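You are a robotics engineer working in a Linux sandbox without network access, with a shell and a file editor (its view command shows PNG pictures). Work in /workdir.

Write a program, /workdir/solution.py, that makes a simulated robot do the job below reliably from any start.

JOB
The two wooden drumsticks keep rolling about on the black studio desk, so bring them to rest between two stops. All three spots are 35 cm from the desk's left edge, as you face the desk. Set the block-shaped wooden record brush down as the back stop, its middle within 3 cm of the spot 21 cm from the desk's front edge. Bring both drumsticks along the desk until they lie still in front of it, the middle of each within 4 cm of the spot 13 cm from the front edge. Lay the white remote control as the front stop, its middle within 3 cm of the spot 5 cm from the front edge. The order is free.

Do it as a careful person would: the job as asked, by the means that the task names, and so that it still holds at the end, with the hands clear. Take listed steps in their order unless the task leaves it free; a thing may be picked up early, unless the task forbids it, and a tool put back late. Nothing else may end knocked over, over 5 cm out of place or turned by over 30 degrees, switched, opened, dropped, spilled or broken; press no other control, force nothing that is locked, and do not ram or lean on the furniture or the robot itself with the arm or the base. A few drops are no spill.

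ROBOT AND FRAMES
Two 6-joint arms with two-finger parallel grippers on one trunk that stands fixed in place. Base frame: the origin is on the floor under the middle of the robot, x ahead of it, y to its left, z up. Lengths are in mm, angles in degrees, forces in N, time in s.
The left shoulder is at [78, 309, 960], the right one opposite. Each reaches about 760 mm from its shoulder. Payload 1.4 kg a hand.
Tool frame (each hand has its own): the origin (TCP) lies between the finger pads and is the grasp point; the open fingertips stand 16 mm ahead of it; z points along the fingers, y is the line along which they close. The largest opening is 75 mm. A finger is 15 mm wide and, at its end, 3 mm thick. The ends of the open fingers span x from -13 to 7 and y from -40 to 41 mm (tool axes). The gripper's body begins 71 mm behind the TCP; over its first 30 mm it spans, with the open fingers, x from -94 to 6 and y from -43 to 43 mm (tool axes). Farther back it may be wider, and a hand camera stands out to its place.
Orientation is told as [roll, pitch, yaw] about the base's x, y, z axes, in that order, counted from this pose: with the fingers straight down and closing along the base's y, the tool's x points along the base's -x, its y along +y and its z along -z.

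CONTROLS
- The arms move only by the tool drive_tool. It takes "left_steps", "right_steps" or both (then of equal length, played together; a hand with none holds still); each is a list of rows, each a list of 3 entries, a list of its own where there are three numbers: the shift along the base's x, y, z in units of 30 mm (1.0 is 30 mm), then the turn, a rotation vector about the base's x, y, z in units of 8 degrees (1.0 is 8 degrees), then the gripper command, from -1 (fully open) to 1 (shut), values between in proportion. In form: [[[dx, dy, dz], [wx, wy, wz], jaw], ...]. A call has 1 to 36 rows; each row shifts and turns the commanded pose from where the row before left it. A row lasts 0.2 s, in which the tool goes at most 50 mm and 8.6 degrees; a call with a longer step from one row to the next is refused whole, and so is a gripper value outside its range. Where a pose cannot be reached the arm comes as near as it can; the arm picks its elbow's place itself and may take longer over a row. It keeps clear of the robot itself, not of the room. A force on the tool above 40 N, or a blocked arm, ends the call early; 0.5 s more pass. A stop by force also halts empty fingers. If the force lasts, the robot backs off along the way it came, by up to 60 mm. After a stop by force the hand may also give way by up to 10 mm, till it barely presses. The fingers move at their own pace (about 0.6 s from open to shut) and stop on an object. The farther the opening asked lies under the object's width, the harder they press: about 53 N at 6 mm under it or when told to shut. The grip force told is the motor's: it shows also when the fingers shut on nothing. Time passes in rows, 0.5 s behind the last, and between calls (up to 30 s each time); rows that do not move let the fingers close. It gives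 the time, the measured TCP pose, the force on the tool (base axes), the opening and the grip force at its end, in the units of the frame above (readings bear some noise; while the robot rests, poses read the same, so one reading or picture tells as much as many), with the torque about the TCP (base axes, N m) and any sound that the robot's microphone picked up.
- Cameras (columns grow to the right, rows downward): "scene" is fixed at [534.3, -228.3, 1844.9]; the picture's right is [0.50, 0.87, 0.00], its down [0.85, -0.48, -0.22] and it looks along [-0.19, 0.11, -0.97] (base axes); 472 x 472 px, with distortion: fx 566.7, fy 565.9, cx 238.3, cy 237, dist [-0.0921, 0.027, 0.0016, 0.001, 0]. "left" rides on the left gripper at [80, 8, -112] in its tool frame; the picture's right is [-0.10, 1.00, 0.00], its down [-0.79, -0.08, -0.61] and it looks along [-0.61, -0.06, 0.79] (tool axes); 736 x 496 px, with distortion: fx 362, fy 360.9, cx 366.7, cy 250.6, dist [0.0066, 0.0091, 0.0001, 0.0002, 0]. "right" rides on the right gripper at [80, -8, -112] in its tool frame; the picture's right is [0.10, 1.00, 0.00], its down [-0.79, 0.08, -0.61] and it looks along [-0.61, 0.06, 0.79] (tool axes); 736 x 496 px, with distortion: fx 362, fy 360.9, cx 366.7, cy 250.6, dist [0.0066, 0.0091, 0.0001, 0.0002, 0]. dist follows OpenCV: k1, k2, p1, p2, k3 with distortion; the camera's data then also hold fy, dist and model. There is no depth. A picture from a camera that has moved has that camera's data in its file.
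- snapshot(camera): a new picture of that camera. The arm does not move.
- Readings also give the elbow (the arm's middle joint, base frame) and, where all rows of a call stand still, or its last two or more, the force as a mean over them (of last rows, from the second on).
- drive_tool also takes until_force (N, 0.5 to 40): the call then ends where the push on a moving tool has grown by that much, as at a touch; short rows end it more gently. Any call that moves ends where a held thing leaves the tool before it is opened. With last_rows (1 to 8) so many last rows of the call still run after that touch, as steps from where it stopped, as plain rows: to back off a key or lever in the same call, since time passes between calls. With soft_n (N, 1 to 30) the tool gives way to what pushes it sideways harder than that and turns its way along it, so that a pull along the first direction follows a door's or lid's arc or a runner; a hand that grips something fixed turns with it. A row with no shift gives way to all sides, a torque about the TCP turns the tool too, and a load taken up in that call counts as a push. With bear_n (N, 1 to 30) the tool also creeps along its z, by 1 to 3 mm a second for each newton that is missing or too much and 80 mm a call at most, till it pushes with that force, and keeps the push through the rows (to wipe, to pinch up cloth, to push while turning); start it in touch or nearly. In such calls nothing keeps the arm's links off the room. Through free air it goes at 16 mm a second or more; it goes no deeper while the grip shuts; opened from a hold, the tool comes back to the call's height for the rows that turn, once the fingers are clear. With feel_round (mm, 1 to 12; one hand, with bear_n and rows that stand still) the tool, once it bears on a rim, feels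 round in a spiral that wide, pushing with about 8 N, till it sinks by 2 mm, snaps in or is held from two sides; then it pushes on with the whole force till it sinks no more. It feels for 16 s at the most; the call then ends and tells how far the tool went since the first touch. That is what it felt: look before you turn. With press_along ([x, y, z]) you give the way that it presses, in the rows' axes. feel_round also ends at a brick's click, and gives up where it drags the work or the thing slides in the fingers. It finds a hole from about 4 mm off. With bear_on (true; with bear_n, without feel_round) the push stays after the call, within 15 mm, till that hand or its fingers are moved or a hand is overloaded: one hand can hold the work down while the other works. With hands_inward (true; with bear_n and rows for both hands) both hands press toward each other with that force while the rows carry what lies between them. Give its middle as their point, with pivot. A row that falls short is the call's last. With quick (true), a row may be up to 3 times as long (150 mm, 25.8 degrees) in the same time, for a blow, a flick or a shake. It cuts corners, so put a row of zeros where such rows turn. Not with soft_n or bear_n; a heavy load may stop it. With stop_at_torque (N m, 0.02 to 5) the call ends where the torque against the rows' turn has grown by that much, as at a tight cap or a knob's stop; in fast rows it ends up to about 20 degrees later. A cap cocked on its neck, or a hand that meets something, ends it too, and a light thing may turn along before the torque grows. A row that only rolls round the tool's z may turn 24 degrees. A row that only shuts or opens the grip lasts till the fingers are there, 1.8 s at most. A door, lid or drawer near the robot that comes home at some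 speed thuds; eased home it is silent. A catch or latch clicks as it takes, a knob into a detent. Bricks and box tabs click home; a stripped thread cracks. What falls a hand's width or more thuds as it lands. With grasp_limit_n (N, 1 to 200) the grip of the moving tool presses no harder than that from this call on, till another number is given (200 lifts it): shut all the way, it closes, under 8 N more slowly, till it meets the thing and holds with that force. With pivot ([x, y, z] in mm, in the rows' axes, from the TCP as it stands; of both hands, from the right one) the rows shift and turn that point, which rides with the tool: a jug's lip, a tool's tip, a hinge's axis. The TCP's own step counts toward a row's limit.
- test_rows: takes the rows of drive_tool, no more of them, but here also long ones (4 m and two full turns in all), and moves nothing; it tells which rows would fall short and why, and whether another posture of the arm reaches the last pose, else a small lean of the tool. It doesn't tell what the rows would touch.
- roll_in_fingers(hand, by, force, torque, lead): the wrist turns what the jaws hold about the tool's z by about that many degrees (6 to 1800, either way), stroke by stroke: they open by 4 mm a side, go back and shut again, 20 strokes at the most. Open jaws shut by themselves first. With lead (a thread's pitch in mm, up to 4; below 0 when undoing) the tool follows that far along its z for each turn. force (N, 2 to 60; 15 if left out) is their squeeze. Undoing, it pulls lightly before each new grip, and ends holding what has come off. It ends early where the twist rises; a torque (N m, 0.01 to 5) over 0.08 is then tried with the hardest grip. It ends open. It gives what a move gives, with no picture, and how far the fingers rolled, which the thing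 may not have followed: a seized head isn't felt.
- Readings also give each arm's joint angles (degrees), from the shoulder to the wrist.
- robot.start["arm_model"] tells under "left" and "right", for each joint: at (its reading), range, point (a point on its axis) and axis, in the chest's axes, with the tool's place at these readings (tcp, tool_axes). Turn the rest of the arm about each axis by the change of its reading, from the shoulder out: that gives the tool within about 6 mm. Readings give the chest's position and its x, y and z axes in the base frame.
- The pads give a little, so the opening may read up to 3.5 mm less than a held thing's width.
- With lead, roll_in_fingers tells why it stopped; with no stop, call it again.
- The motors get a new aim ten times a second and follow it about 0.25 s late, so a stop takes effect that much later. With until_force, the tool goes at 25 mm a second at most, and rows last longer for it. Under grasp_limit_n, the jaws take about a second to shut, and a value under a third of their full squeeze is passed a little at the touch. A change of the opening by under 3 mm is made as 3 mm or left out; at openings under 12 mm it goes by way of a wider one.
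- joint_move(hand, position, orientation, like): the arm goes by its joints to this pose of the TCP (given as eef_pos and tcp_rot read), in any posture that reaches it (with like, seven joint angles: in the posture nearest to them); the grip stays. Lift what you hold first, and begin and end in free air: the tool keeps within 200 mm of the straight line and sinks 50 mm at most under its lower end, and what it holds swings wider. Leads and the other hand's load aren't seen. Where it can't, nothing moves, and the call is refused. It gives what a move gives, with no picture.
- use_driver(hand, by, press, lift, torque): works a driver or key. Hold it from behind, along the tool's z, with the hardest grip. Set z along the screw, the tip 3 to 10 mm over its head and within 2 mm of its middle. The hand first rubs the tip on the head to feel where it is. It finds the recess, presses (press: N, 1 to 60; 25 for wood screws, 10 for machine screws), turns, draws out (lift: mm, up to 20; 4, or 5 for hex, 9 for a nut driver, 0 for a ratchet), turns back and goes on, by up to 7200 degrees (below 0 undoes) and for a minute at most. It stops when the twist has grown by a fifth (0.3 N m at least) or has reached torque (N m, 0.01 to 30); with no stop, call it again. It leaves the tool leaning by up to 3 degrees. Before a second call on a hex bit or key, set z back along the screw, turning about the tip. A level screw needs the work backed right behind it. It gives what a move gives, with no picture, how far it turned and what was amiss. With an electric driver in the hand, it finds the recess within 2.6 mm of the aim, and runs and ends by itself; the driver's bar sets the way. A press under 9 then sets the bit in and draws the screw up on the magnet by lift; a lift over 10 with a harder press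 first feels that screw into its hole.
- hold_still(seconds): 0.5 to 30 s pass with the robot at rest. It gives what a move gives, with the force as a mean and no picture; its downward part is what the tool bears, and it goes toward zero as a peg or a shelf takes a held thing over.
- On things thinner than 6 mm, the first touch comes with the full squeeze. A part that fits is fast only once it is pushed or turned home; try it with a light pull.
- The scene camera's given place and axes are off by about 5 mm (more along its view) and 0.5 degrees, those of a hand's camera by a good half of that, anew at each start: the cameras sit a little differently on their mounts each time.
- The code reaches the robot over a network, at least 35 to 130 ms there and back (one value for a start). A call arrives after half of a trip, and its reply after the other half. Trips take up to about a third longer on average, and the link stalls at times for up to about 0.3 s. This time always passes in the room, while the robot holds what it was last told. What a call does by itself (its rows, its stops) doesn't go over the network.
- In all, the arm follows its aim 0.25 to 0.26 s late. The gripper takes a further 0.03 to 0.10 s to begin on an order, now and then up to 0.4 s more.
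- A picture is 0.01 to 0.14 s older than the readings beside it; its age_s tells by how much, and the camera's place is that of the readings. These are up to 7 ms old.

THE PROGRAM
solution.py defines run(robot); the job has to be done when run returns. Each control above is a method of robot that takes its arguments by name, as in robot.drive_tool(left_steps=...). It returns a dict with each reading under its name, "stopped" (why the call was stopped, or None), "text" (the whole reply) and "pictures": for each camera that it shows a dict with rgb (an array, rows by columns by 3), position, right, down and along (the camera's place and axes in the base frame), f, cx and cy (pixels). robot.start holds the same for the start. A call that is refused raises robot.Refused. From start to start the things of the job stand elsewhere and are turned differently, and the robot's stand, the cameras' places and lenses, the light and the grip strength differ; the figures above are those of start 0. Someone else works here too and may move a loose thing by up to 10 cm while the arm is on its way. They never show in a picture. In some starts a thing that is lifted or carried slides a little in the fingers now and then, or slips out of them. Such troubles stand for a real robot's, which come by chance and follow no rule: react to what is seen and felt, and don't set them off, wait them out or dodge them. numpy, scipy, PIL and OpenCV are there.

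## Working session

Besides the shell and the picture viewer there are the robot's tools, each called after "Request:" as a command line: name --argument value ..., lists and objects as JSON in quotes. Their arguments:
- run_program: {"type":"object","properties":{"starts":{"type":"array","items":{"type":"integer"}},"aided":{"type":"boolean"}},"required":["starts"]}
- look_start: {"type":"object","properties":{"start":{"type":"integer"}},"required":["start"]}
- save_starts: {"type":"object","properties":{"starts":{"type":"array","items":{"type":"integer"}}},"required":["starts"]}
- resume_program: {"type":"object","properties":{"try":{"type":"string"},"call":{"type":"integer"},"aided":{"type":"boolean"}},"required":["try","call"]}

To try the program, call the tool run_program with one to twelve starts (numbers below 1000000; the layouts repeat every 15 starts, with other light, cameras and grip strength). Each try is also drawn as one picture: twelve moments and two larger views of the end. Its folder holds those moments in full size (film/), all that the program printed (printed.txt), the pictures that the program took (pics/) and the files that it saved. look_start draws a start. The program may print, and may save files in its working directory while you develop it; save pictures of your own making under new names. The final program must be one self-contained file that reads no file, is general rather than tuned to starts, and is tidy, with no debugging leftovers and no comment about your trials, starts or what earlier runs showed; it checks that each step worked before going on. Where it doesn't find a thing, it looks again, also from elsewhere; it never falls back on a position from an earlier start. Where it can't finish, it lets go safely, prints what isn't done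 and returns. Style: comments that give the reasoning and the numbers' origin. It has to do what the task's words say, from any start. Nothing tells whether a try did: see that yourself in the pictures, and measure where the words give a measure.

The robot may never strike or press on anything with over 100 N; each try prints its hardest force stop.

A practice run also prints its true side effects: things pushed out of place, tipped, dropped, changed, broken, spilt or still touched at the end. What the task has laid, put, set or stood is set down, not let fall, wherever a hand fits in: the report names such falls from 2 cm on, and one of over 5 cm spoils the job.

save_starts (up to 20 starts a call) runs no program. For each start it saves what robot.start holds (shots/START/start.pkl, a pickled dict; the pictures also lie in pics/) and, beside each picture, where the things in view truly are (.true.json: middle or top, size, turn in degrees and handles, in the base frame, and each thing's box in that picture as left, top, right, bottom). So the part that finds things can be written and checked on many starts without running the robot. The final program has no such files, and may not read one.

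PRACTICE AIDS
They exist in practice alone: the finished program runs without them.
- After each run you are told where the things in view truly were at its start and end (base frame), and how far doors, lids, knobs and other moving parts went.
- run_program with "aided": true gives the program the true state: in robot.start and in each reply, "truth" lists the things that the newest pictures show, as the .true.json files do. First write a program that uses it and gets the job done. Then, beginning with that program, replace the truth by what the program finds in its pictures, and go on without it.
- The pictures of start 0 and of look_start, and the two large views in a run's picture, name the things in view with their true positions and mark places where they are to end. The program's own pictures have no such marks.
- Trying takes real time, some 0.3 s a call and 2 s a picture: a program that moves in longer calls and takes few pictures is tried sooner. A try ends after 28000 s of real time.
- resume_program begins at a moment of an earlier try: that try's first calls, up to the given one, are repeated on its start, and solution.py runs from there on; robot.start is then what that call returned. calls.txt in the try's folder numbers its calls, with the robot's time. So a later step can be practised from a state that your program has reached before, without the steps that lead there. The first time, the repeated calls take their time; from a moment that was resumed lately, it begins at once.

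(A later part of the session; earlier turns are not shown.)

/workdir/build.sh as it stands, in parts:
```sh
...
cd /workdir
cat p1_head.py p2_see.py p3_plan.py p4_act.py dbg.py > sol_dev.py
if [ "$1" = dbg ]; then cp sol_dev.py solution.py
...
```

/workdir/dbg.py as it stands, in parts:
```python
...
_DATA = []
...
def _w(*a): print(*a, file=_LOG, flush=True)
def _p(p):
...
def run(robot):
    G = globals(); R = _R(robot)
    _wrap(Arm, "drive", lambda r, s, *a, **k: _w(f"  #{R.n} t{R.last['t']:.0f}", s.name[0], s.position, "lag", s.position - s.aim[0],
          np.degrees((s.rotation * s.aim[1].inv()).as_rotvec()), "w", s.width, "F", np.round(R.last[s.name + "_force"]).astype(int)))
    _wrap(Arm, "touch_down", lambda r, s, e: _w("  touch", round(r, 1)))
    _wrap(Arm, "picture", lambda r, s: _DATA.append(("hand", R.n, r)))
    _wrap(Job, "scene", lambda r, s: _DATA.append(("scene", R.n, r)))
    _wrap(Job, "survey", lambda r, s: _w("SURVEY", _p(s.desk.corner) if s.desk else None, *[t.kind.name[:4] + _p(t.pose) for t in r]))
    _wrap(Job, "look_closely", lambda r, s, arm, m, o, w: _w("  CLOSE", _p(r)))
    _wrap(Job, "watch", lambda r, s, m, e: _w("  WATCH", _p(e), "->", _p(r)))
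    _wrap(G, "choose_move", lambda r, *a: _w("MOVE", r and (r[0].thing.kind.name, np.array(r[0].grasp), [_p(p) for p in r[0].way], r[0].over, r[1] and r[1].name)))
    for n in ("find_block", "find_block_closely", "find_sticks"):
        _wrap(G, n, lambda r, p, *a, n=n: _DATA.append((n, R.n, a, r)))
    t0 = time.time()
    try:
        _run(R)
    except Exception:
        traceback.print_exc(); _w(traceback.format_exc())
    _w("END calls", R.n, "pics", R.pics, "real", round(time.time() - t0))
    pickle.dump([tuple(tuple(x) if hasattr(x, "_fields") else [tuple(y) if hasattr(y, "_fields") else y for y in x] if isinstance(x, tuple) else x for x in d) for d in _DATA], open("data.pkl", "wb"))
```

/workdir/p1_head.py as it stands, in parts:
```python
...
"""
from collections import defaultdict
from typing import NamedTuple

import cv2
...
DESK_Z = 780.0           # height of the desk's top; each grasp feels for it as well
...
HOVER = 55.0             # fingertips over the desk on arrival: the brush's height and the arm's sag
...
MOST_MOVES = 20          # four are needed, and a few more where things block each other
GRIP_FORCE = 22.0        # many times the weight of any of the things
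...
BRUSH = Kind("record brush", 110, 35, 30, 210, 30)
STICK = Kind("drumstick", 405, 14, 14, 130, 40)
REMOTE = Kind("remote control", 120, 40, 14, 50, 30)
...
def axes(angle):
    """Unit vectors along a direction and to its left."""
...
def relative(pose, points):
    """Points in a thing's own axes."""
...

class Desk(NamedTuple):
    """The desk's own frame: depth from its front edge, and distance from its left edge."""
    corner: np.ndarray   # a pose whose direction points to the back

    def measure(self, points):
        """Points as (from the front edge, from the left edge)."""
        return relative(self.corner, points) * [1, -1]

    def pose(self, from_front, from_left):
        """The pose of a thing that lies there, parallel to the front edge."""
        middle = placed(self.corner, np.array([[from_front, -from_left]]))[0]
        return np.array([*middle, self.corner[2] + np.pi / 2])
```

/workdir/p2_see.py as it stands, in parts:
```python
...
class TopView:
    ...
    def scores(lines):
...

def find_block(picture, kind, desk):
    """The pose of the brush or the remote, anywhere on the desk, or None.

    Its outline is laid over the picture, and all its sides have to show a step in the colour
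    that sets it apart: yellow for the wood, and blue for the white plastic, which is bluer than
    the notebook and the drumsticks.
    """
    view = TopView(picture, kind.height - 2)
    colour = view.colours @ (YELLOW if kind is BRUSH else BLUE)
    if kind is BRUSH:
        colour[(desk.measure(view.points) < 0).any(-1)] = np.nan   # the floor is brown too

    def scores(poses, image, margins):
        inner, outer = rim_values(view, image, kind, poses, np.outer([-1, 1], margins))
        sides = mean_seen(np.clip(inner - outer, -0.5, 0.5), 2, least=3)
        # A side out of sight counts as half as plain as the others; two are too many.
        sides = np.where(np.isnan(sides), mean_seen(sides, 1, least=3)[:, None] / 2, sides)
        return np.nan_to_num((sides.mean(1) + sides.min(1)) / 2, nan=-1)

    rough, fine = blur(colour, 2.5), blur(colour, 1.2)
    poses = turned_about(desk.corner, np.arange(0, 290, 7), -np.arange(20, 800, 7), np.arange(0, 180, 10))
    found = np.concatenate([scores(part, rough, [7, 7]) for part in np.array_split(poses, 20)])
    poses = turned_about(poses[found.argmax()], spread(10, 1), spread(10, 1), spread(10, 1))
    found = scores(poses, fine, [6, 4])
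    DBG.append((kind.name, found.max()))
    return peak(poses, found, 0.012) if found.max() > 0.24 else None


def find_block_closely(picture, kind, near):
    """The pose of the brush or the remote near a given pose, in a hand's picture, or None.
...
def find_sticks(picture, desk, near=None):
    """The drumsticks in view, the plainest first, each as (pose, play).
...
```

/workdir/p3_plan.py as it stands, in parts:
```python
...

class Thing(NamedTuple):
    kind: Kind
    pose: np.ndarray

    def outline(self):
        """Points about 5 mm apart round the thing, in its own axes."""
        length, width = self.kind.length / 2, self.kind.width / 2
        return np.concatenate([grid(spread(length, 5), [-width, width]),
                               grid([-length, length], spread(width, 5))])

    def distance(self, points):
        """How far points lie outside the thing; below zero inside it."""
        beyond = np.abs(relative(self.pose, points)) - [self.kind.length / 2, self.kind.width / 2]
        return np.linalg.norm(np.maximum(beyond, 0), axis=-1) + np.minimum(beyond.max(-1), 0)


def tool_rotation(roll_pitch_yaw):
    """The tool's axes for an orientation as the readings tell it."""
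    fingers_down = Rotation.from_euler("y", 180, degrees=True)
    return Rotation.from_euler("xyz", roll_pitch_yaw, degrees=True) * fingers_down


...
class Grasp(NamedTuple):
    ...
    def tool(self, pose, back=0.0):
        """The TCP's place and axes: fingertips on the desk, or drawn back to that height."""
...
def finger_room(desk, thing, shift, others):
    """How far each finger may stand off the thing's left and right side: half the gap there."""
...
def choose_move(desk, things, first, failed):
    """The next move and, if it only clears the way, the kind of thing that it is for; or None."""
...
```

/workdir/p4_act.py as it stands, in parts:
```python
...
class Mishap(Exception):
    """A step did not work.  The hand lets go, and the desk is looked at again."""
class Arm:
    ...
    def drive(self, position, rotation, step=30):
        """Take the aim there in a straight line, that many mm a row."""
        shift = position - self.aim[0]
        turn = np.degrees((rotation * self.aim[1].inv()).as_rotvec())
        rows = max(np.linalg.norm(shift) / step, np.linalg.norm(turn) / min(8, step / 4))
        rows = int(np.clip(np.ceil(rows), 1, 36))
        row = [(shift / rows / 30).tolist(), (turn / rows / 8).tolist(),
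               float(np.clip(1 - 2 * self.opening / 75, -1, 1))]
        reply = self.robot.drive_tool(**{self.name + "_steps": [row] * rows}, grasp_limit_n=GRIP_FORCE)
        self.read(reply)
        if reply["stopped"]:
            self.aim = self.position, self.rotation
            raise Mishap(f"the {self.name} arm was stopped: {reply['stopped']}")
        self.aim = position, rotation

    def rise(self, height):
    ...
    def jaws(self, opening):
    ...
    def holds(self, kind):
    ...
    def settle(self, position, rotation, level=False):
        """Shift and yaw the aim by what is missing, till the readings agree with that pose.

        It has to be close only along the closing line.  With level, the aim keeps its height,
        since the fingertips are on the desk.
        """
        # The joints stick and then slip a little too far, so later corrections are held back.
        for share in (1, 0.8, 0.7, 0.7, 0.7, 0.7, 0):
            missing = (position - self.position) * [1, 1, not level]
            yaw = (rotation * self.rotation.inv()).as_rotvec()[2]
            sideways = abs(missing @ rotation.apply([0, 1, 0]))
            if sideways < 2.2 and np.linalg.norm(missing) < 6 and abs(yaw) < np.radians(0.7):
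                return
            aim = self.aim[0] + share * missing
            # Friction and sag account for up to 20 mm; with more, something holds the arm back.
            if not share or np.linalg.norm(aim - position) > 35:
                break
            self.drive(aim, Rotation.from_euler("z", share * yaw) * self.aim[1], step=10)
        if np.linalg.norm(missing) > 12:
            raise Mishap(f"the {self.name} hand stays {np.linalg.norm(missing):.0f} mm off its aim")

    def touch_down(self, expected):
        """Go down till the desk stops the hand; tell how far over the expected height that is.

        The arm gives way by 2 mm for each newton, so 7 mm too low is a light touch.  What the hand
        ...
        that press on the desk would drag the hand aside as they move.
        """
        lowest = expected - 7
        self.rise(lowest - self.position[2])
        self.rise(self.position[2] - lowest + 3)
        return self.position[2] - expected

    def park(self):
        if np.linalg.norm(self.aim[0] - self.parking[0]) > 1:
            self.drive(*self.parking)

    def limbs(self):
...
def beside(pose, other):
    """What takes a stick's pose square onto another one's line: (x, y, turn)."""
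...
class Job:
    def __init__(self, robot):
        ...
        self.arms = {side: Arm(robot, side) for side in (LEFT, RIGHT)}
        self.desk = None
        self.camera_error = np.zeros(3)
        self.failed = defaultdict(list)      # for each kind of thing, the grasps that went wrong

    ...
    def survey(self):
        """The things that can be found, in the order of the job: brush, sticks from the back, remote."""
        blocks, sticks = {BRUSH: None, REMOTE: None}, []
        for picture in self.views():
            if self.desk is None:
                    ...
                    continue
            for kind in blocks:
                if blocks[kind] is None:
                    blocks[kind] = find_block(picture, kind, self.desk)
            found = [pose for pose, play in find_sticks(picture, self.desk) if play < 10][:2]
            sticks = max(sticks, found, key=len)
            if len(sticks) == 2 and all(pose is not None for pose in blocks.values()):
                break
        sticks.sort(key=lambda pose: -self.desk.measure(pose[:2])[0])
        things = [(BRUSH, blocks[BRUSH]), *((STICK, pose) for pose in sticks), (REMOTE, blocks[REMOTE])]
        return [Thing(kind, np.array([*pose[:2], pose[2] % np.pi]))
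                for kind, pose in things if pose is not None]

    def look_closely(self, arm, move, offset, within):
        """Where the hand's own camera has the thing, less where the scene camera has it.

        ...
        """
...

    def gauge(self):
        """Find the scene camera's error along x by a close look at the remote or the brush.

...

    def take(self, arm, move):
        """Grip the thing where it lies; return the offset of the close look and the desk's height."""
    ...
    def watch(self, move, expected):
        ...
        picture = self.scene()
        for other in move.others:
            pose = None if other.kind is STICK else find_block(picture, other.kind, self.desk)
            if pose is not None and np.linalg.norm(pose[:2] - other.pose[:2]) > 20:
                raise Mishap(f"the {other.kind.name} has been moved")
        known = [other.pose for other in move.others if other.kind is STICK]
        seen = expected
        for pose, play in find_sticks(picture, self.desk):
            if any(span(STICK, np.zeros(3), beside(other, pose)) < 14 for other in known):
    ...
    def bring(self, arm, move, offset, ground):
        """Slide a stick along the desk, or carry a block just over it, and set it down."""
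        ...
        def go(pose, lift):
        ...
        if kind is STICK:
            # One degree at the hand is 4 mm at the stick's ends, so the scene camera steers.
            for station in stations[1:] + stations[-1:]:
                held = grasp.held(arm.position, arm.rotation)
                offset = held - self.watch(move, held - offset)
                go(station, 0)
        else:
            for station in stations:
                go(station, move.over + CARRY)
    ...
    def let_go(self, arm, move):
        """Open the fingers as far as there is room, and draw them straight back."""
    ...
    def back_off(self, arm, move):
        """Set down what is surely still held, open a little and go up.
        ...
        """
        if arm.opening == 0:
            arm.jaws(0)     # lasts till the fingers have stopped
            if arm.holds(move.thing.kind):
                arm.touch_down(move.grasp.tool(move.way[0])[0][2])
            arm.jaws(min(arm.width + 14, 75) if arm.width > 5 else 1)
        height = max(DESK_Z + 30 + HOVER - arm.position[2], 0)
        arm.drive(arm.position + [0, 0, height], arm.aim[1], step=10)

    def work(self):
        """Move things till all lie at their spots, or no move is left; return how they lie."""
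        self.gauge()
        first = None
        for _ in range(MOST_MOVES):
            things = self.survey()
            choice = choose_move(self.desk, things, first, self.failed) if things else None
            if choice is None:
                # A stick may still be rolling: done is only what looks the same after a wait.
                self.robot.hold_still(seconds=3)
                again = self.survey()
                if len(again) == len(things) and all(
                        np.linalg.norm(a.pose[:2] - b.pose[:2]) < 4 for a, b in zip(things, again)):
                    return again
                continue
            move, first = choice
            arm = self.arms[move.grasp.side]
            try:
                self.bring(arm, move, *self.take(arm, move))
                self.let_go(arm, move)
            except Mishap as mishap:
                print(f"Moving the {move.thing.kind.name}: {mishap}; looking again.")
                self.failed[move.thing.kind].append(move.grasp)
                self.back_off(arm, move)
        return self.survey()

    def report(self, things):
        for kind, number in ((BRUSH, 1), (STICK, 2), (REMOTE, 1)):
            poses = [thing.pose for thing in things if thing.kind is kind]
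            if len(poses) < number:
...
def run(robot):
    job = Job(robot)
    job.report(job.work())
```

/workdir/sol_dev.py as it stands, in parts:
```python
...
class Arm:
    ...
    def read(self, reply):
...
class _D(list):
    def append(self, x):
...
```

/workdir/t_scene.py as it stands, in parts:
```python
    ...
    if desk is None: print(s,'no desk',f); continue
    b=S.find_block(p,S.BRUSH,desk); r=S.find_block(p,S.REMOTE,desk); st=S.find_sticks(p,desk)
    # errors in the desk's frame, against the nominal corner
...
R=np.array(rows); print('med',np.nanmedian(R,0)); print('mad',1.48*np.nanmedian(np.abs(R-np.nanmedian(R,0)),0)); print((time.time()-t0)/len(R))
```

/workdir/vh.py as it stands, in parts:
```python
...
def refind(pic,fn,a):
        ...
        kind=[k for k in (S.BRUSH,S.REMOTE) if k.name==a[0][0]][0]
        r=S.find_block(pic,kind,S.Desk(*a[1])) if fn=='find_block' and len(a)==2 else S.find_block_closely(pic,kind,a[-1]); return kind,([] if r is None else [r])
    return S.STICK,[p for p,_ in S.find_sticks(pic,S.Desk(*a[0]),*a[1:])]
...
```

View /workdir/m1.png

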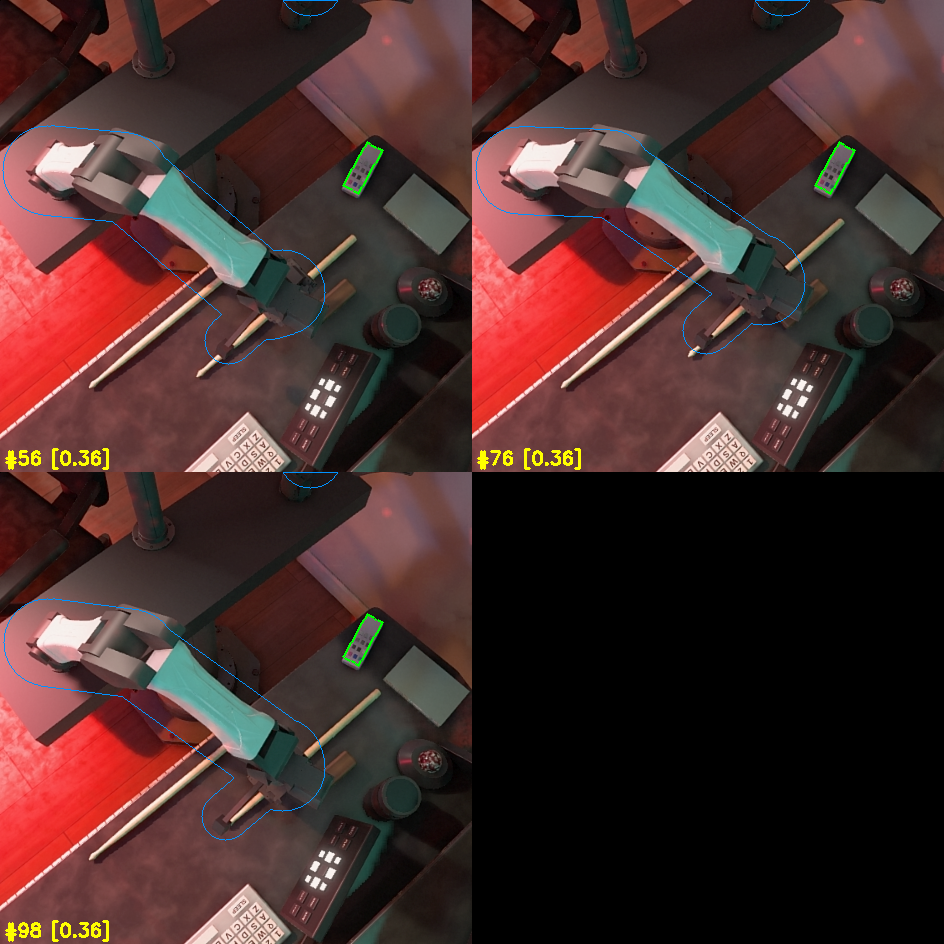

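View /workdir/m.png

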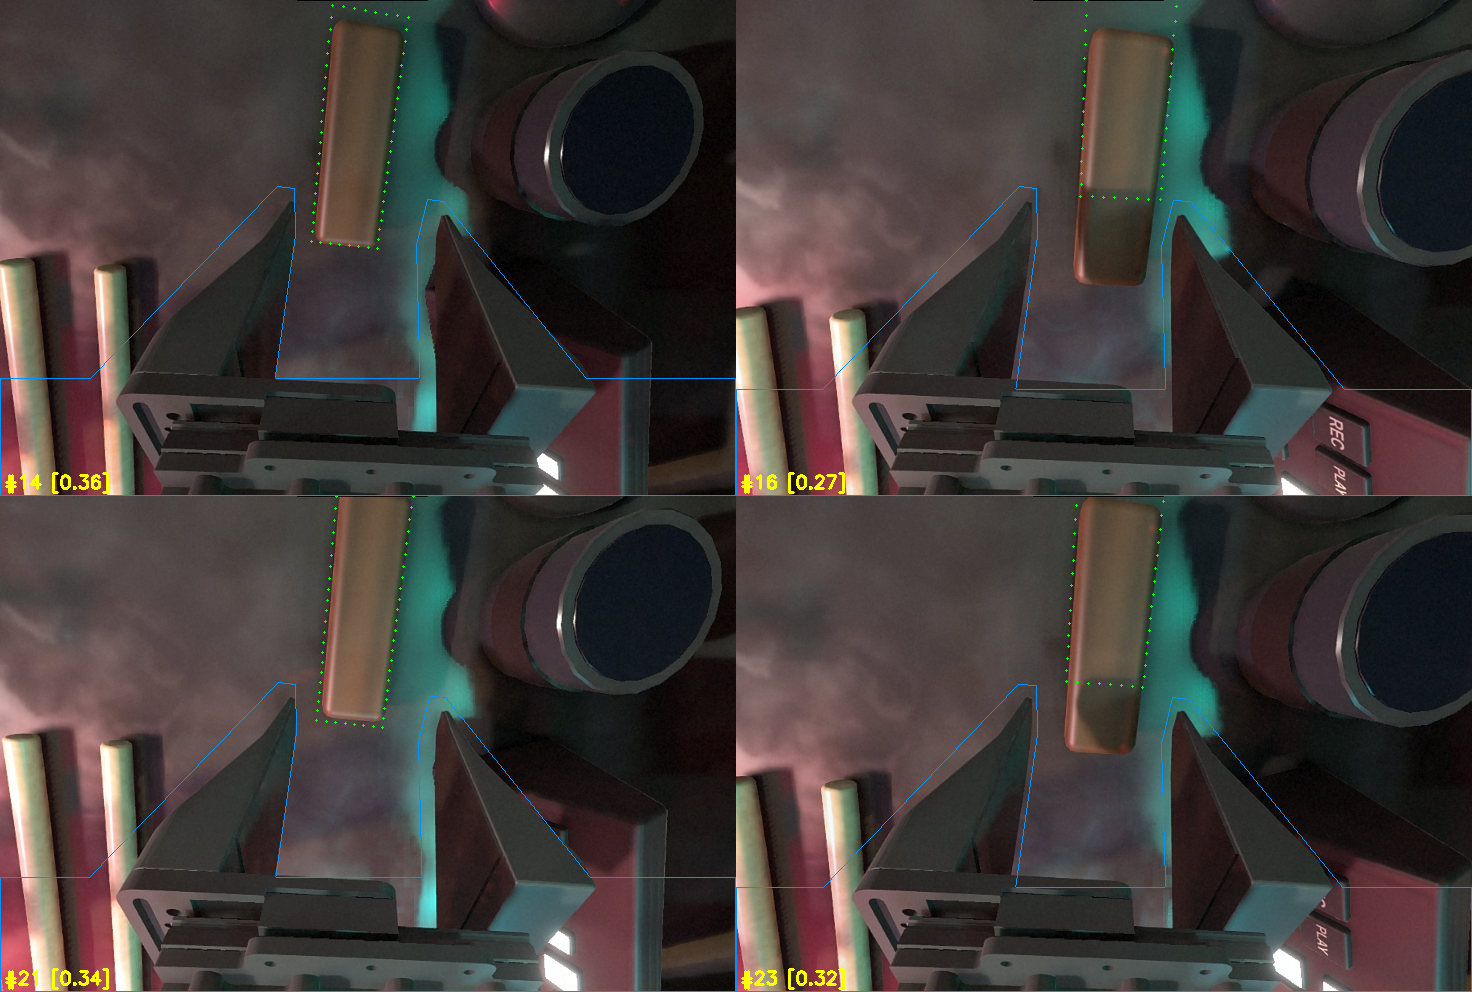

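```bash
cd /workdir && cat > t_lag.py <<'E'
import re,glob,sys,numpy as np
free=[];touch=[];up=[]
for f in glob.glob(sys.argv[1]+'/log.txt'):
    prev={}
    L=open(f).read().split('\n')
    for i,l in enumerate(L):
        m=re.match(r'\s+#(\d+) t\d+ ([lr]) \[(.*?)\] lag \[(.*?)\].* w ([\d.]+)',l)
        if not m: continue
        p=np.array(m[3].split(),float); lag=np.array(m[4].split(),float); a=m[2]
        if a in prev:
            dz=p[2]-prev[a][2]
            if i+2<len(L) and L[i+2].startswith('  touch'): touch.append((lag[2],dz,float(L[i+2].split()[1]),p[0],f[9:17],m[1]))
            elif dz<-3 and 803<p[2]<900: free.append((lag[2],p[0],dz,f[9:17],m[1]))
            elif dz>3 and p[2]<900: up.append(lag[2])
        prev[a]=p
q=lambda v:np.round(np.percentile(v,[0,1,10,50,90,99,100]),1)
print('free',len(free),q([x[0] for x in free])); print(sorted(free)[-6:])
print('touch lag',len(touch),q([x[0] for x in touch]),'dz',q([x[1] for x in touch]),'ground',q([x[2] for x in touch])); print('up',q(up))
print(sorted(touch)[:6])
E
python3 t_lag.py 'runs/0[01][089]*' | sed 's/np.float64//g'; grep -h -E "^SURVEY" -B6 runs/010_start123/log.txt | grep "\. re" | head -8;  grep -B12 -A14 STOP runs/010_start122/log.txt | grep -v -E "^    \.|^left_|^right_"| cut -c1-200
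```

```text
    . record brush 0.4
    . remote control 0.44
    . record brush 0.4
    . remote control 0.43
    . record brush 0.4
    . remote control 0.44
    . record brush 0.4
    . remote control 0.44
  WATCH (415.4,220.7,110.1) -> (415.4,220.7,110.1)
  #109 t178 l [399.1 234.  812.6] lag [ 1.7  3.6 -4.2] [0.5 0.4 0.7] w 39.7 F [ 3  1 -2]
  #110 t179 l [391.2 234.4 810. ] lag [-1.2  4.4 -4.8] [0.6 1.  0.7] w 39.7 F [ 5  0 -2]
  #111 snap32 scene velv[550, -54, 795]88 drum[484, -50, 787]90/t9 drum[449, -49, 787]90/t9 remo[387, 226, 800]179/t2
  WATCH (394.5,220.6,90.4) -> (394.5,220.6,90.4)
  STOP t: 182.4Traceback (most recent call last):
  File "/workdir/t_lag.py", line 12, in <module>
    if i+2<len(L) and L[i+2].startswith('  touch'): touch.append((lag[2],dz,float(L[i+2].split()[1]),p[0],f[9:17],m[1]))
                                                                            ~~~~~^^^^^^^^^^^^^^^^^^^
ValueError: could not convert string to float: 'sunk'
```

```bash
cd /workdir && grep -h "touch sunk" -r runs/*/log.txt | head -2; python3 t_lag.py 'runs/0[01][09]*' | sed 's/np.float64//g';  grep -A40 STOP runs/010_start122/log.txt | grep -v -E "^    \.|^left_|^right_"| cut -c1-200; grep -E "^(MOVE|SURVEY)|MISHAP" runs/010_start122/log.txt | cut -c1-250
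```

```text
  touch sunk 6.0
  touch sunk 3.4
free 365 [-22.7 -13.4  -6.7   2.7   6.    9.4  27.6]
[((8.9), (406.4), (-3.2000000000000455), 'start105', '167'), ((9.2), (523.9), (-3.1000000000000227), 'start123', '21'), ((9.8), (556.8), (-21.199999999999932), 'start125', '22'), ((9.9), (561.1), (-23.100000000000023), 'start112', '26'), ((11.2), (559.5), (-9.399999999999977), 'start112', '27'), ((27.6), (406.3), (-4.199999999999932), 'start105', '177')]
touch lag 129 [-8.  -6.1  0.2  9.2 14.5 41.  54.9] dz [-12.7 -11.6  -9.5  -5.6  -0.7  -0.1   0.1] ground [-5.6 -4.  -1.8  0.3  3.3  9.  12. ]
up [-22.9 -22.4 -13.2  -7.7   0.7   4.8   7.2]
[((-8.0), (-10.600000000000023), -2.5, (399.9), 'start115', '284'), ((-6.3), (-0.5), -0.4, (491.9), 'start115', '122'), ((-5.6), (-5.7999999999999545), 2.5, (495.4), 'start115', '80'), ((-4.9), (-5.899999999999977), -1.8, (489.0), 'start115', '113'), ((-4.4), (-2.900000000000091), -0.3, (488.5), 'start115', '98'), ((-4.2), (-4.5), -2.2, (491.8), 'start115', '135')]
  STOP t: 182.4
left joints allow a turn about
  MISHAP in drive the left arm was stopped: stopped in row 7 (left hand): the held thing left the tool; the commanded pose is now the measured one
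  #113 t183 l [394.7 176.1 817.3] lag [0.6 0.7 0. ] [-0.  -0.1  0. ] w 12.2 F [-1  0  0]
  #114 t184 l [394.6 175.7 817.3] lag [0.5 0.3 0. ] [-0.  -0.1  0. ] w 26.4 F [ 1 -1  0]
  #115 t186 l [393.6 177.1 859.1] lag [-1.   1.4 -5.9] [0.3 0.7 0. ] w 26.4 F [ 0  1 -4]
  #116 t190 l [165.1 356.7 996.6] lag [ 0.1 -3.3 -3.4] [-0.3  0.3 -0.4] w 26.4 F [ 2 -2 -1]
  #117 snap33 scene velv[550, -54, 795]88 drum[484, -50, 787]90/t9 drum[449, -49, 787]90/t9 remo[384, 192, 787]1
SURVEY (357.1,287.0,0.4) reco(555.7,-60.3,89.1) drum(490.4,-57.5,90.1) drum(454.9,-54.5,90.0) remo(389.7,185.2,90.7)
MOVE ('remote control', array([   1., -180.,  -20.,   10.]), ['(389.7,185.2,90.7)', '(396.3,-62.7,90.4)'], 0.0, None)
  #118 t196 l [387.7 217.5 851.8] lag [-1.7  2.3 -0.6] [0.5 0.2 0.7] w 61.5 F [-7  0  0]
  #119 snap34 left velv[550, -54, 795]88 drum[484, -50, 787]90/t9 drum[449, -49, 787]90/t9 remo[384, 192, 787]1
  CLOSE (0.7,7.1,-3.8)
  #120 t198 l [395.5 210.7 825.5] lag [2.4 1.9 3.4] [ 0.2 -0.6  0.5] w 61.5 F [1 0 2]
  #121 t199 l [391.9 211.  820.8] lag [2.  1.9 2. ] [ 0.3 -0.4  0.4] w 61.5 F [1 0 1]
  #122 snap35 left velv[550, -54, 795]88 drum[484, -50, 787]90/t9 drum[449, -49, 787]90/t9 remo[384, 192, 787]1
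  CLOSE (1.1,10.0,-3.7)
  #123 t201 l [393.7 205.8 804. ] lag [2.8 0.6 3.6] [ 0.2 -0.5 -0.2] w 61.5 F [0 1 2]
SURVEY (366.7,287.0,0.4) reco(476.0,72.1,90.5) drum(478.4,-244.7,93.8) drum(401.1,-300.0,90.1) remo(424.8,220.8,110.1)
SURVEY (366.7,287.0,0.4) reco(475.9,72.3,90.5) drum(478.4,-244.7,93.8) drum(401.1,-300.0,90.1) remo(424.7,221.3,110.0)
SURVEY (357.1,287.0,0.4) reco(466.5,72.0,90.4) drum(468.9,-245.4,93.8) drum(391.5,-300.0,90.1) remo(415.3,220.6,110.4)
MOVE ('record brush', array([ -1.,   0., -32., -10.]), ['(466.5,72.0,90.4)', '(556.3,-61.7,90.4)'], 0.0, None)
SURVEY (357.1,287.0,0.4) reco(555.7,-61.1,89.3) drum(468.9,-245.4,93.8) drum(391.5,-300.0,90.1) remo(415.3,220.6,109.9)
MOVE ('drumstick', array([ -1.,   0., -20.,   0.]), ['(468.9,-245.4,93.8)', '(468.9,-245.4,93.8)', '(494.5,-245.2,90.4)', '(493.3,-62.1,90.4)'], 0.0, None)
SURVEY (357.1,287.0,0.4) reco(555.7,-60.7,89.0) drum(490.1,-57.5,90.1) drum(391.5,-300.0,90.1) remo(415.3,220.6,110.1)
MOVE ('drumstick', array([ -1.,   0., -12.,   0.]), ['(391.5,-300.0,90.1)', '(390.8,-200.0,90.1)', '(460.2,-199.6,90.4)', '(459.3,-62.3,90.4)'], 0.0, None)
SURVEY (357.1,287.0,0.4) reco(555.7,-60.6,89.2) drum(490.4,-57.5,90.1) drum(454.9,-54.5,90.0) remo(415.4,220.7,110.1)
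MOVE ('remote control', array([   1., -180.,  -20.,    0.]), ['(415.4,220.7,110.1)', '(415.4,220.7,110.1)', '(394.5,220.6,90.4)', '(396.3,-62.7,90.4)'], 0.0, None)
  MISHAP in drive the left arm was stopped: stopped in row 7 (left hand): the held thing left the tool; the commanded pose is now the measured one
SURVEY (357.1,287.0,0.4) reco(555.7,-60.3,89.1) drum(490.4,-57.5,90.1) drum(454.9,-54.5,90.0) remo(389.7,185.2,90.7)
MOVE ('remote control', array([   1., -180.,  -20.,   10.]), ['(389.7,185.2,90.7)', '(396.3,-62.7,90.4)'], 0.0, None)
SURVEY (357.1,287.0,0.4) reco(555.7,-61.0,89.0) drum(490.4,-57.5,90.1) drum(455.0,-54.5,90.0) remo(403.8,-67.3,89.4)
MOVE None
SURVEY (357.1,287.0,0.4) reco(555.7,-60.8,89.2) drum(490.4,-57.5,90.1) drum(455.0,-54.5,90.0) remo(403.8,-67.6,89.4)
```

```bash
cd /workdir && for f in runs/009* runs/010*; do echo -n "$(basename $f): "; grep -o -E "drum\[[-0-9, ]+\]" $f/log.txt | awk -F', ' '{print $3}' | tr -d ']' | sort | uniq -c | tr '\n' ' '; echo; done; grep -A42 "MOVE ('drumstick'" runs/010_start123/log.txt | grep -v "^    \." | head -32 | cut -c1-170
```

```text
009_start101:      75 787       1 788 
009_start105:     120 787 
009_start112:     118 787 
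009_start115:     153 787       3 788       2 790 
010_start120:      80 787 
010_start121:      77 787       5 788 
010_start122:      75 787       5 788       2 789 
010_start123:      82 787       3 788       3 789 
010_start124:      75 787       1 788       2 789 
010_start125:      76 787       6 788       2 789 
010_start126:      84 787       4 788 
010_start127:      90 787       2 788 
MOVE ('drumstick', array([ -1.,   0., -20.,   0.]), ['(422.2,-281.9,88.1)', '(422.2,-281.9,88.1)', '(494.7,-281.9,90.0)', '(494.6,-64.9,90.0)'], 0.0, None)
  #37 t65 r [ 419.8 -304.6  851.2] lag [-1.8 -2.7 -1.2] [-0.2  0.4 -0.7] w 34.6 F [-1 -1  0]
  #38 snap11 right velv[557, -53, 795]90 drum[424, -277, 787]88 drum[385, -293, 787]90 remo[398, 191, 787]20
  CLOSE (-6.8,0.3,-1.4)
  #39 t66 r [ 419.4 -290.   825.8] lag [ 2.7 -2.4  3.1] [-0.2 -0.9  0.1] w 34.6 F [ 0 -1  2]
  #40 t67 r [ 415.8 -290.3  820.5] lag [ 2.7 -2.4  1.3] [-0.1 -0.6  0.2] w 34.6 F [-1  0  2]
  #41 snap12 right velv[557, -53, 795]90 drum[424, -277, 787]88 drum[385, -293, 787]90 remo[398, 191, 787]20
  CLOSE (-4.3,0.2,-1.5)
  #42 t68 r [ 415.4 -289.9  820. ] lag [-0.7 -1.8 -0.1] [-0.2 -0.3  0.1] w 34.6 F [-6 -1  1]
  #43 t69 r [ 418.6 -291.1  820.3] lag [-0.3 -2.5 -0.9] [-0.1 -0.5 -0.1] w 34.6 F [-7  0 -1]
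  #44 t70 r [ 423.1 -284.2  805. ] lag [ 3.6 -3.1  1.6] [-0.1 -0.7 -0.2] w 34.6 F [-1  0  2]
  #45 t71 r [ 417.7 -284.1  800.5] lag [ 1.2 -3.5 -0.8] [-0.1 -0.2 -0.1] w 34.6 F [ 3 -1  1]
  #46 t72 r [ 419.  -283.8  794. ] lag [ 2.5 -3.2  2.8] [-0.1 -0.7 -0.2] w 34.6 F [ 1 -1  3]
  #47 t73 r [ 418.5 -283.5  794. ] lag [ 2.  -2.9 -3.8] [-0.1 -0.6 -0.1] w 34.6 F [-1 -1 -1]
  touch -3.4
  #48 t75 r [ 416.4 -283.3  795.3] lag [-0.1 -2.7 -2.5] [-0.2  0.1 -0.2] w 13.3 F [ 5 -1 -1]
  #49 snap13 scene velv[557, -53, 795]90 drum[420, -276, 787]88/t5 drum[385, -293, 787]90 remo[398, 191, 787]20
  WATCH (420.7,-283.5,88.1) -> (418.5,-281.3,87.8)
  #50 t80 r [ 490.3 -282.5  796.9] lag [-2.3 -1.2 -0.9] [-0.1  0.  -0.4] w 13.3 F [-8  0  1]
  #51 t81 r [ 492.8 -282.3  797.3] lag [-1.6  0.1 -0.5] [-0.1  0.1 -0.1] w 13.3 F [-7  0  0]
  #52 snap14 scene velv[557, -53, 795]90 drum[496, -276, 789]91/t5 drum[385, -293, 787]90 remo[398, 191, 787]20
  WATCH (494.9,-280.3,90.2) -> (494.9,-280.3,90.2)
  #53 t86 r [ 493.7 -214.8  797.6] lag [-0.5 -3.1 -0.2] [ 0.   0.1 -0. ] w 13.3 F [-5  0  0]
  #54 snap15 scene velv[557, -53, 795]90 drum[496, -206, 789]91/t6 drum[385, -293, 787]90 remo[398, 191, 787]20
--
MOVE ('drumstick', array([ -1.,   0., -12., -50.]), ['(492.0,-133.2,90.6)', '(492.0,-83.2,90.6)', '(494.6,-83.2,90.0)', '(494.6,-64.9,90.0)'], 0.0, None)
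  #64 t108 r [ 490.2 -199.6  854.6] lag [-2.5 -4.7  2.5] [-0.2 -0.2 -0.7] w 38.5 F [-4 -2  0]
  #65 snap18 right velv[557, -53, 795]90 drum[493, -129, 787]91/t6 drum[385, -293, 787]90 remo[398, 191, 787]20
  CLOSE (-3.1,0.0,-1.7)
  #66 t110 r [ 491.4 -187.1  823.3] lag [ 1.  -3.5  4.7] [ 0.1 -0.9 -0.1] w 38.5 F [-2 -1  2]
  #67 t111 r [ 488.4 -187.7  818.5] lag [ 0.8 -3.2  1.6] [-0.  -0.6  0.1] w 38.5 F [2 0 1]
  #68 snap19 right velv[557, -53, 795]90 drum[493, -129, 787]91/t6 drum[385, -293, 787]90 remo[398, 191, 787]20
```

```bash
cd /workdir && python3 - <<'E'
def sub(f,a,b,n=1):
    s=open(f).read(); assert s.count(a)==n,(f,a,s.count(a)); open(f,'w').write(s.replace(a,b))
# Thing moves to the geometry
s=open('p3_plan.py').read()
i=s.index('class Thing(NamedTuple):'); j=s.index('def tool_rotation')
thing=s[i:j]; open('p3_plan.py','w').write(s[:i]+s[j:])
sub('p1_head.py','class Desk(NamedTuple):',thing+'class Desk(NamedTuple):')
sub('p1_head.py','from collections import defaultdict\n','from collections import defaultdict\nfrom contextlib import suppress\n')

sub('p2_see.py','def find_block(picture, kind, desk):\n    """The pose of the brush or the remote, anywhere on the desk, or None.\n',
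 'def find_block(picture, kind, desk, known):\n    """The pose of the brush or the remote, anywhere but on the known things, or None.\n')
sub('p2_see.py','''    found = np.concatenate([scores(part, rough, [7, 7])''','''    for thing in known:
        poses = poses[thing.distance(poses[:, :2]) > 12]
    found = np.concatenate([scores(part, rough, [7, 7])''')

f='p4_act.py'
sub(f,'''        reply = self.robot.drive_tool(**{self.name + "_steps": [row] * rows}, grasp_limit_n=GRIP_FORCE)
''','''        try:
            reply = self.robot.drive_tool(**{self.name + "_steps": [row] * rows},
                                          grasp_limit_n=GRIP_FORCE)
        except self.robot.Refused as refusal:
            raise Mishap(f"the {self.name} arm refused to move: {refusal}") from refusal
''')
sub(f,'''            aim = self.aim[0] + share * missing
''','''            aim = self.aim[0] + share * missing
            aim[2] = max(aim[2], position[2] - 14)      # any lower would be to press on something
''')
sub(f,'''        lowest = expected - 7
        self.rise(lowest - self.position[2])
        self.rise(self.position[2] - lowest + 3)
''','''        trailing = min(self.position[2] - self.aim[0][2], 8)     # as much as friction explains
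        self.rise(expected - 7 - trailing - self.aim[0][2])
        self.rise(self.position[2] + 3 - trailing - self.aim[0][2])
''')
sub(f,'''    def park(self):
        if np.linalg.norm(self.aim[0] - self.parking[0]) > 1:
            self.drive(*self.parking)
''','''    def go_up(self):
        """Go straight up till the fingers clear the tallest of the things."""
        height = max(DESK_Z + BRUSH.height + HOVER - self.position[2], 10)
        self.drive(self.position + [0, 0, height], self.aim[1], step=10)

    def park(self):
        if np.linalg.norm(self.aim[0] - self.parking[0]) > 1:
            try:
                self.drive(*self.parking)
            except Mishap:
                self.go_up()
                self.drive(*self.parking, step=15)
''')
sub(f,'''        blocks, sticks = {BRUSH: None, REMOTE: None}, []
''','''        blocks, sticks = {}, []
''')
sub(f,'''            for kind in blocks:
                if blocks[kind] is None:
                    blocks[kind] = find_block(picture, kind, self.desk)
''','''            for kind in (REMOTE, BRUSH):      # in this order, since the remote could pass for both
                if kind not in blocks:
                    pose = find_block(picture, kind, self.desk, blocks.values())
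                    if pose is not None:
                        blocks[kind] = Thing(kind, pose)
''')
sub(f,'''            if len(sticks) == 2 and all(pose is not None for pose in blocks.values()):
                break
        sticks.sort(key=lambda pose: -self.desk.measure(pose[:2])[0])
        things = [(BRUSH, blocks[BRUSH]), *((STICK, pose) for pose in sticks), (REMOTE, blocks[REMOTE])]
        return [Thing(kind, np.array([*pose[:2], pose[2] % np.pi]))
                for kind, pose in things if pose is not None]
''','''            if len(sticks) == 2 and len(blocks) == 2:
                break
        things = [*blocks.values(), *(Thing(STICK, pose) for pose in sticks)]
        things.sort(key=lambda thing: (-thing.kind.from_front, -thing.pose[0]))
        self.things = [Thing(kind, np.array([*pose[:2], pose[2] % np.pi])) for kind, pose in things]
        return self.things
''')
sub(f,'''        self.desk = None
        self.camera_error''','''        self.desk = None
        self.things = []                     # as they were last seen
        self.camera_error''')
s=open(f).read()
i=s.index('    def look_closely'); j=s.index('    def gauge')
s=s[:i]+'''    def look_closely(self, arm, move, offset):
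        """How far from its pose plus that offset the hand's camera has the thing: along, across, turn."""
        kind, expected = move.thing.kind, move.thing.pose + offset
        picture = arm.picture()
        if kind is STICK:
            # The ends are out of sight, and the sticks look alike: take the match that accounts
            # for all the lines in view.
            known = [expected] + [other.pose + offset for other in move.others if other.kind is STICK]
            under = np.array([*(expected[:2] + move.grasp.shift * axes(expected[2])[0]), expected[2]])
            lines = [pose for pose, _ in find_sticks(picture, self.desk, under)]

            def misfit(change):
                moved = [pose + [*change[:2], 0] for pose in known]
                return np.hypot(*change[:2]) / 2 + sum(
                    min(np.hypot(*beside(pose, line)[:2]) for pose in moved) for line in lines)

            change = min((beside(expected, line) for line in lines), key=misfit, default=None)
        else:
            pose = find_block_closely(picture, kind, expected)
            change = None if pose is None else pose - expected
        # The hand is up to 6 degrees off its readings; twice that is no such error.
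        if change is None or abs(change[2]) > np.radians(12):
            raise Mishap(f"the hand's camera does not find the {kind.name} where it was")
        return (*relative(expected, (expected + change)[:2]), change[2])

    def line_up(self, arm, move, within):
        """Bring the open fingers just over the thing, unless it lies more than so many mm aside.

        Return the offset: where the hand's camera has the thing, less where the scene camera has
        it.  That takes up the errors of the scene camera and of the arm's readings alike.
        """
        (kind, pose), grasp = move.thing, move.grasp
        lengthways, sideways = axes(pose[2])
        arm.opening = kind.width + finger_room(self.desk, move.thing, grasp.shift, move.others).sum()
        arm.drive(*grasp.tool(pose, HOVER))
        along, across, turn = self.look_closely(arm, move, np.zeros(3))
        if abs(across) > within or abs(along) > within + 20:
            raise Mishap(f"the {kind.name} is no longer where it was seen")
        # Lengthways the slanted view is no truer than the scene camera, so it counts half.
        offset = np.array([*(along / 2 * lengthways + across * sideways), turn])

        # The hand's error of angle counts less from close by, and a thing still on the move shows.
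        # Lengthways this look is of no use: the edge of the hand's shadow can pass for an end.
        arm.settle(*grasp.tool(pose + offset, kind.height + 10))
        _, across, turn = self.look_closely(arm, move, offset)
        if abs(across) > 7:
            raise Mishap(f"the {kind.name} is moving")
        return offset + [*(across * sideways), turn]

'''+s[j:]
open(f,'w').write(s)
sub(f,'''        for other in move.others:
            pose = None if other.kind is STICK else find_block(picture, other.kind, self.desk)
            if pose is not None and np.linalg.norm(pose[:2] - other.pose[:2]) > 20:
                raise Mishap(f"the {other.kind.name} has been moved")
''','''        for other in move.others:
            if other.kind is not STICK:
                rest = [Thing(move.thing.kind, expected), *(t for t in move.others if t is not other)]
                pose = find_block(picture, other.kind, self.desk, rest)
                if pose is not None and np.linalg.norm(pose[:2] - other.pose[:2]) > 20:
                    raise Mishap(f"the {other.kind.name} has been moved")
''')
sub(f,'''            # One degree at the hand is 4 mm at the stick's ends, so the scene camera steers.
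''','''            # Aiming 7 mm low keeps the stick on the desk, as the arm's sag changes on the way.
            arm.rise(-7)
            # One degree at the hand is 4 mm at the stick's ends, so the scene camera steers.
''')
sub(f,'''                go(station, 0)
''','''                go(station, 0)
            arm.rise(7)
''')
s=open(f).read()
i=s.index('        if arm.opening == 0:'); j=s.index('    def report')
s=s[:i]+'''        if arm.opening == 0:
            with suppress(Mishap):
                arm.jaws(0)     # lasts till the fingers have stopped
                if arm.holds(move.thing.kind):
                    arm.touch_down(move.grasp.tool(move.way[0])[0][2])
            with suppress(Mishap):
                arm.jaws(min(arm.width + 14, 75) if arm.width > 5 else 1)
        with suppress(Mishap):
            arm.go_up()

    def work(self):
        """Move things till all lie at their spots, or no move is left."""
        self.gauge()
        first = None
        for _ in range(MOST_MOVES):
            things = self.survey()
            choice = choose_move(self.desk, things, first, self.failed) if things else None
            if choice is None:
                # A stick may still be rolling: done is only what looks the same after a wait.
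                self.robot.hold_still(seconds=3)
                again = self.survey()
                if len(again) == len(things) and all(
                        np.linalg.norm(a.pose[:2] - b.pose[:2]) < 4 for a, b in zip(things, again)):
                    return
                continue
            move, first = choice
            arm = self.arms[move.grasp.side]
            try:
                self.bring(arm, move, *self.take(arm, move))
                self.let_go(arm, move)
            except Mishap as mishap:
                print(f"Moving the {move.thing.kind.name}: {mishap}; looking again.")
                self.failed[move.thing.kind].append(move.grasp)
                self.back_off(arm, move)
        self.survey()

'''+s[j:]
s=s.replace('def report(self, things):','def report(self):').replace('for thing in things if thing.kind is kind]','for thing in self.things if thing.kind is kind]')
s=s.replace('''    job.report(job.work())''','''    try:
        job.work()
    except Mishap as mishap:     # only an empty hand on its way to look can end up here
        print(f"Giving up: {mishap}.")
    job.report()''')
open(f,'w').write(s)
sub('dbg.py','lambda r, s, arm, m, o, w: _w("  CLOSE", _p(r))','lambda r, s, arm, m, o: _w("  CLOSE", _p(r))')
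sub('dbg.py','''lambda r, p, *a, n=n: _DATA.append((n, R.n, a, r)))''','''lambda r, p, *a, n=n: _DATA.append((n, R.n, a[:2] if n == "find_block" else a, r)))''')
sub('vh.py','S.find_block(pic,kind,S.Desk(*a[1]))','S.find_block(pic,kind,S.Desk(*a[1]),[])')
sub('t_scene.py','b=S.find_block(p,S.BRUSH,desk); r=S.find_block(p,S.REMOTE,desk);','r=S.find_block(p,S.REMOTE,desk,[]); b=S.find_block(p,S.BRUSH,desk,[] if r is None else [S.Thing(S.REMOTE,r)]);')
E
./build.sh dbg && python3 t_scene.py 0 3 && cat > lg.sh <<'E'
#!/bin/bash
# short log of a run: lg.sh prefix
for f in runs/$1*; do echo "== $f $(tail -1 $f/log.txt)"; grep -E "^MOVE|MISHAP|Traceback|Error" $f/log.txt | sed -e "s/array(//; s/'//g" | cut -c1-${2:-170}; done
E
chmod +x lg.sh
```

```text
med [-2.5  0.7 -0.  -0.8  1.7 -0.7 -3.8  2.9 -0.4 -4.3  0.6 -0.4]
mad [0.2 3.7 0.1 0.3 1.8 0.1 0.1 5.1 0.3 0.3 3.3 0.1]
3.1954813798268638
```

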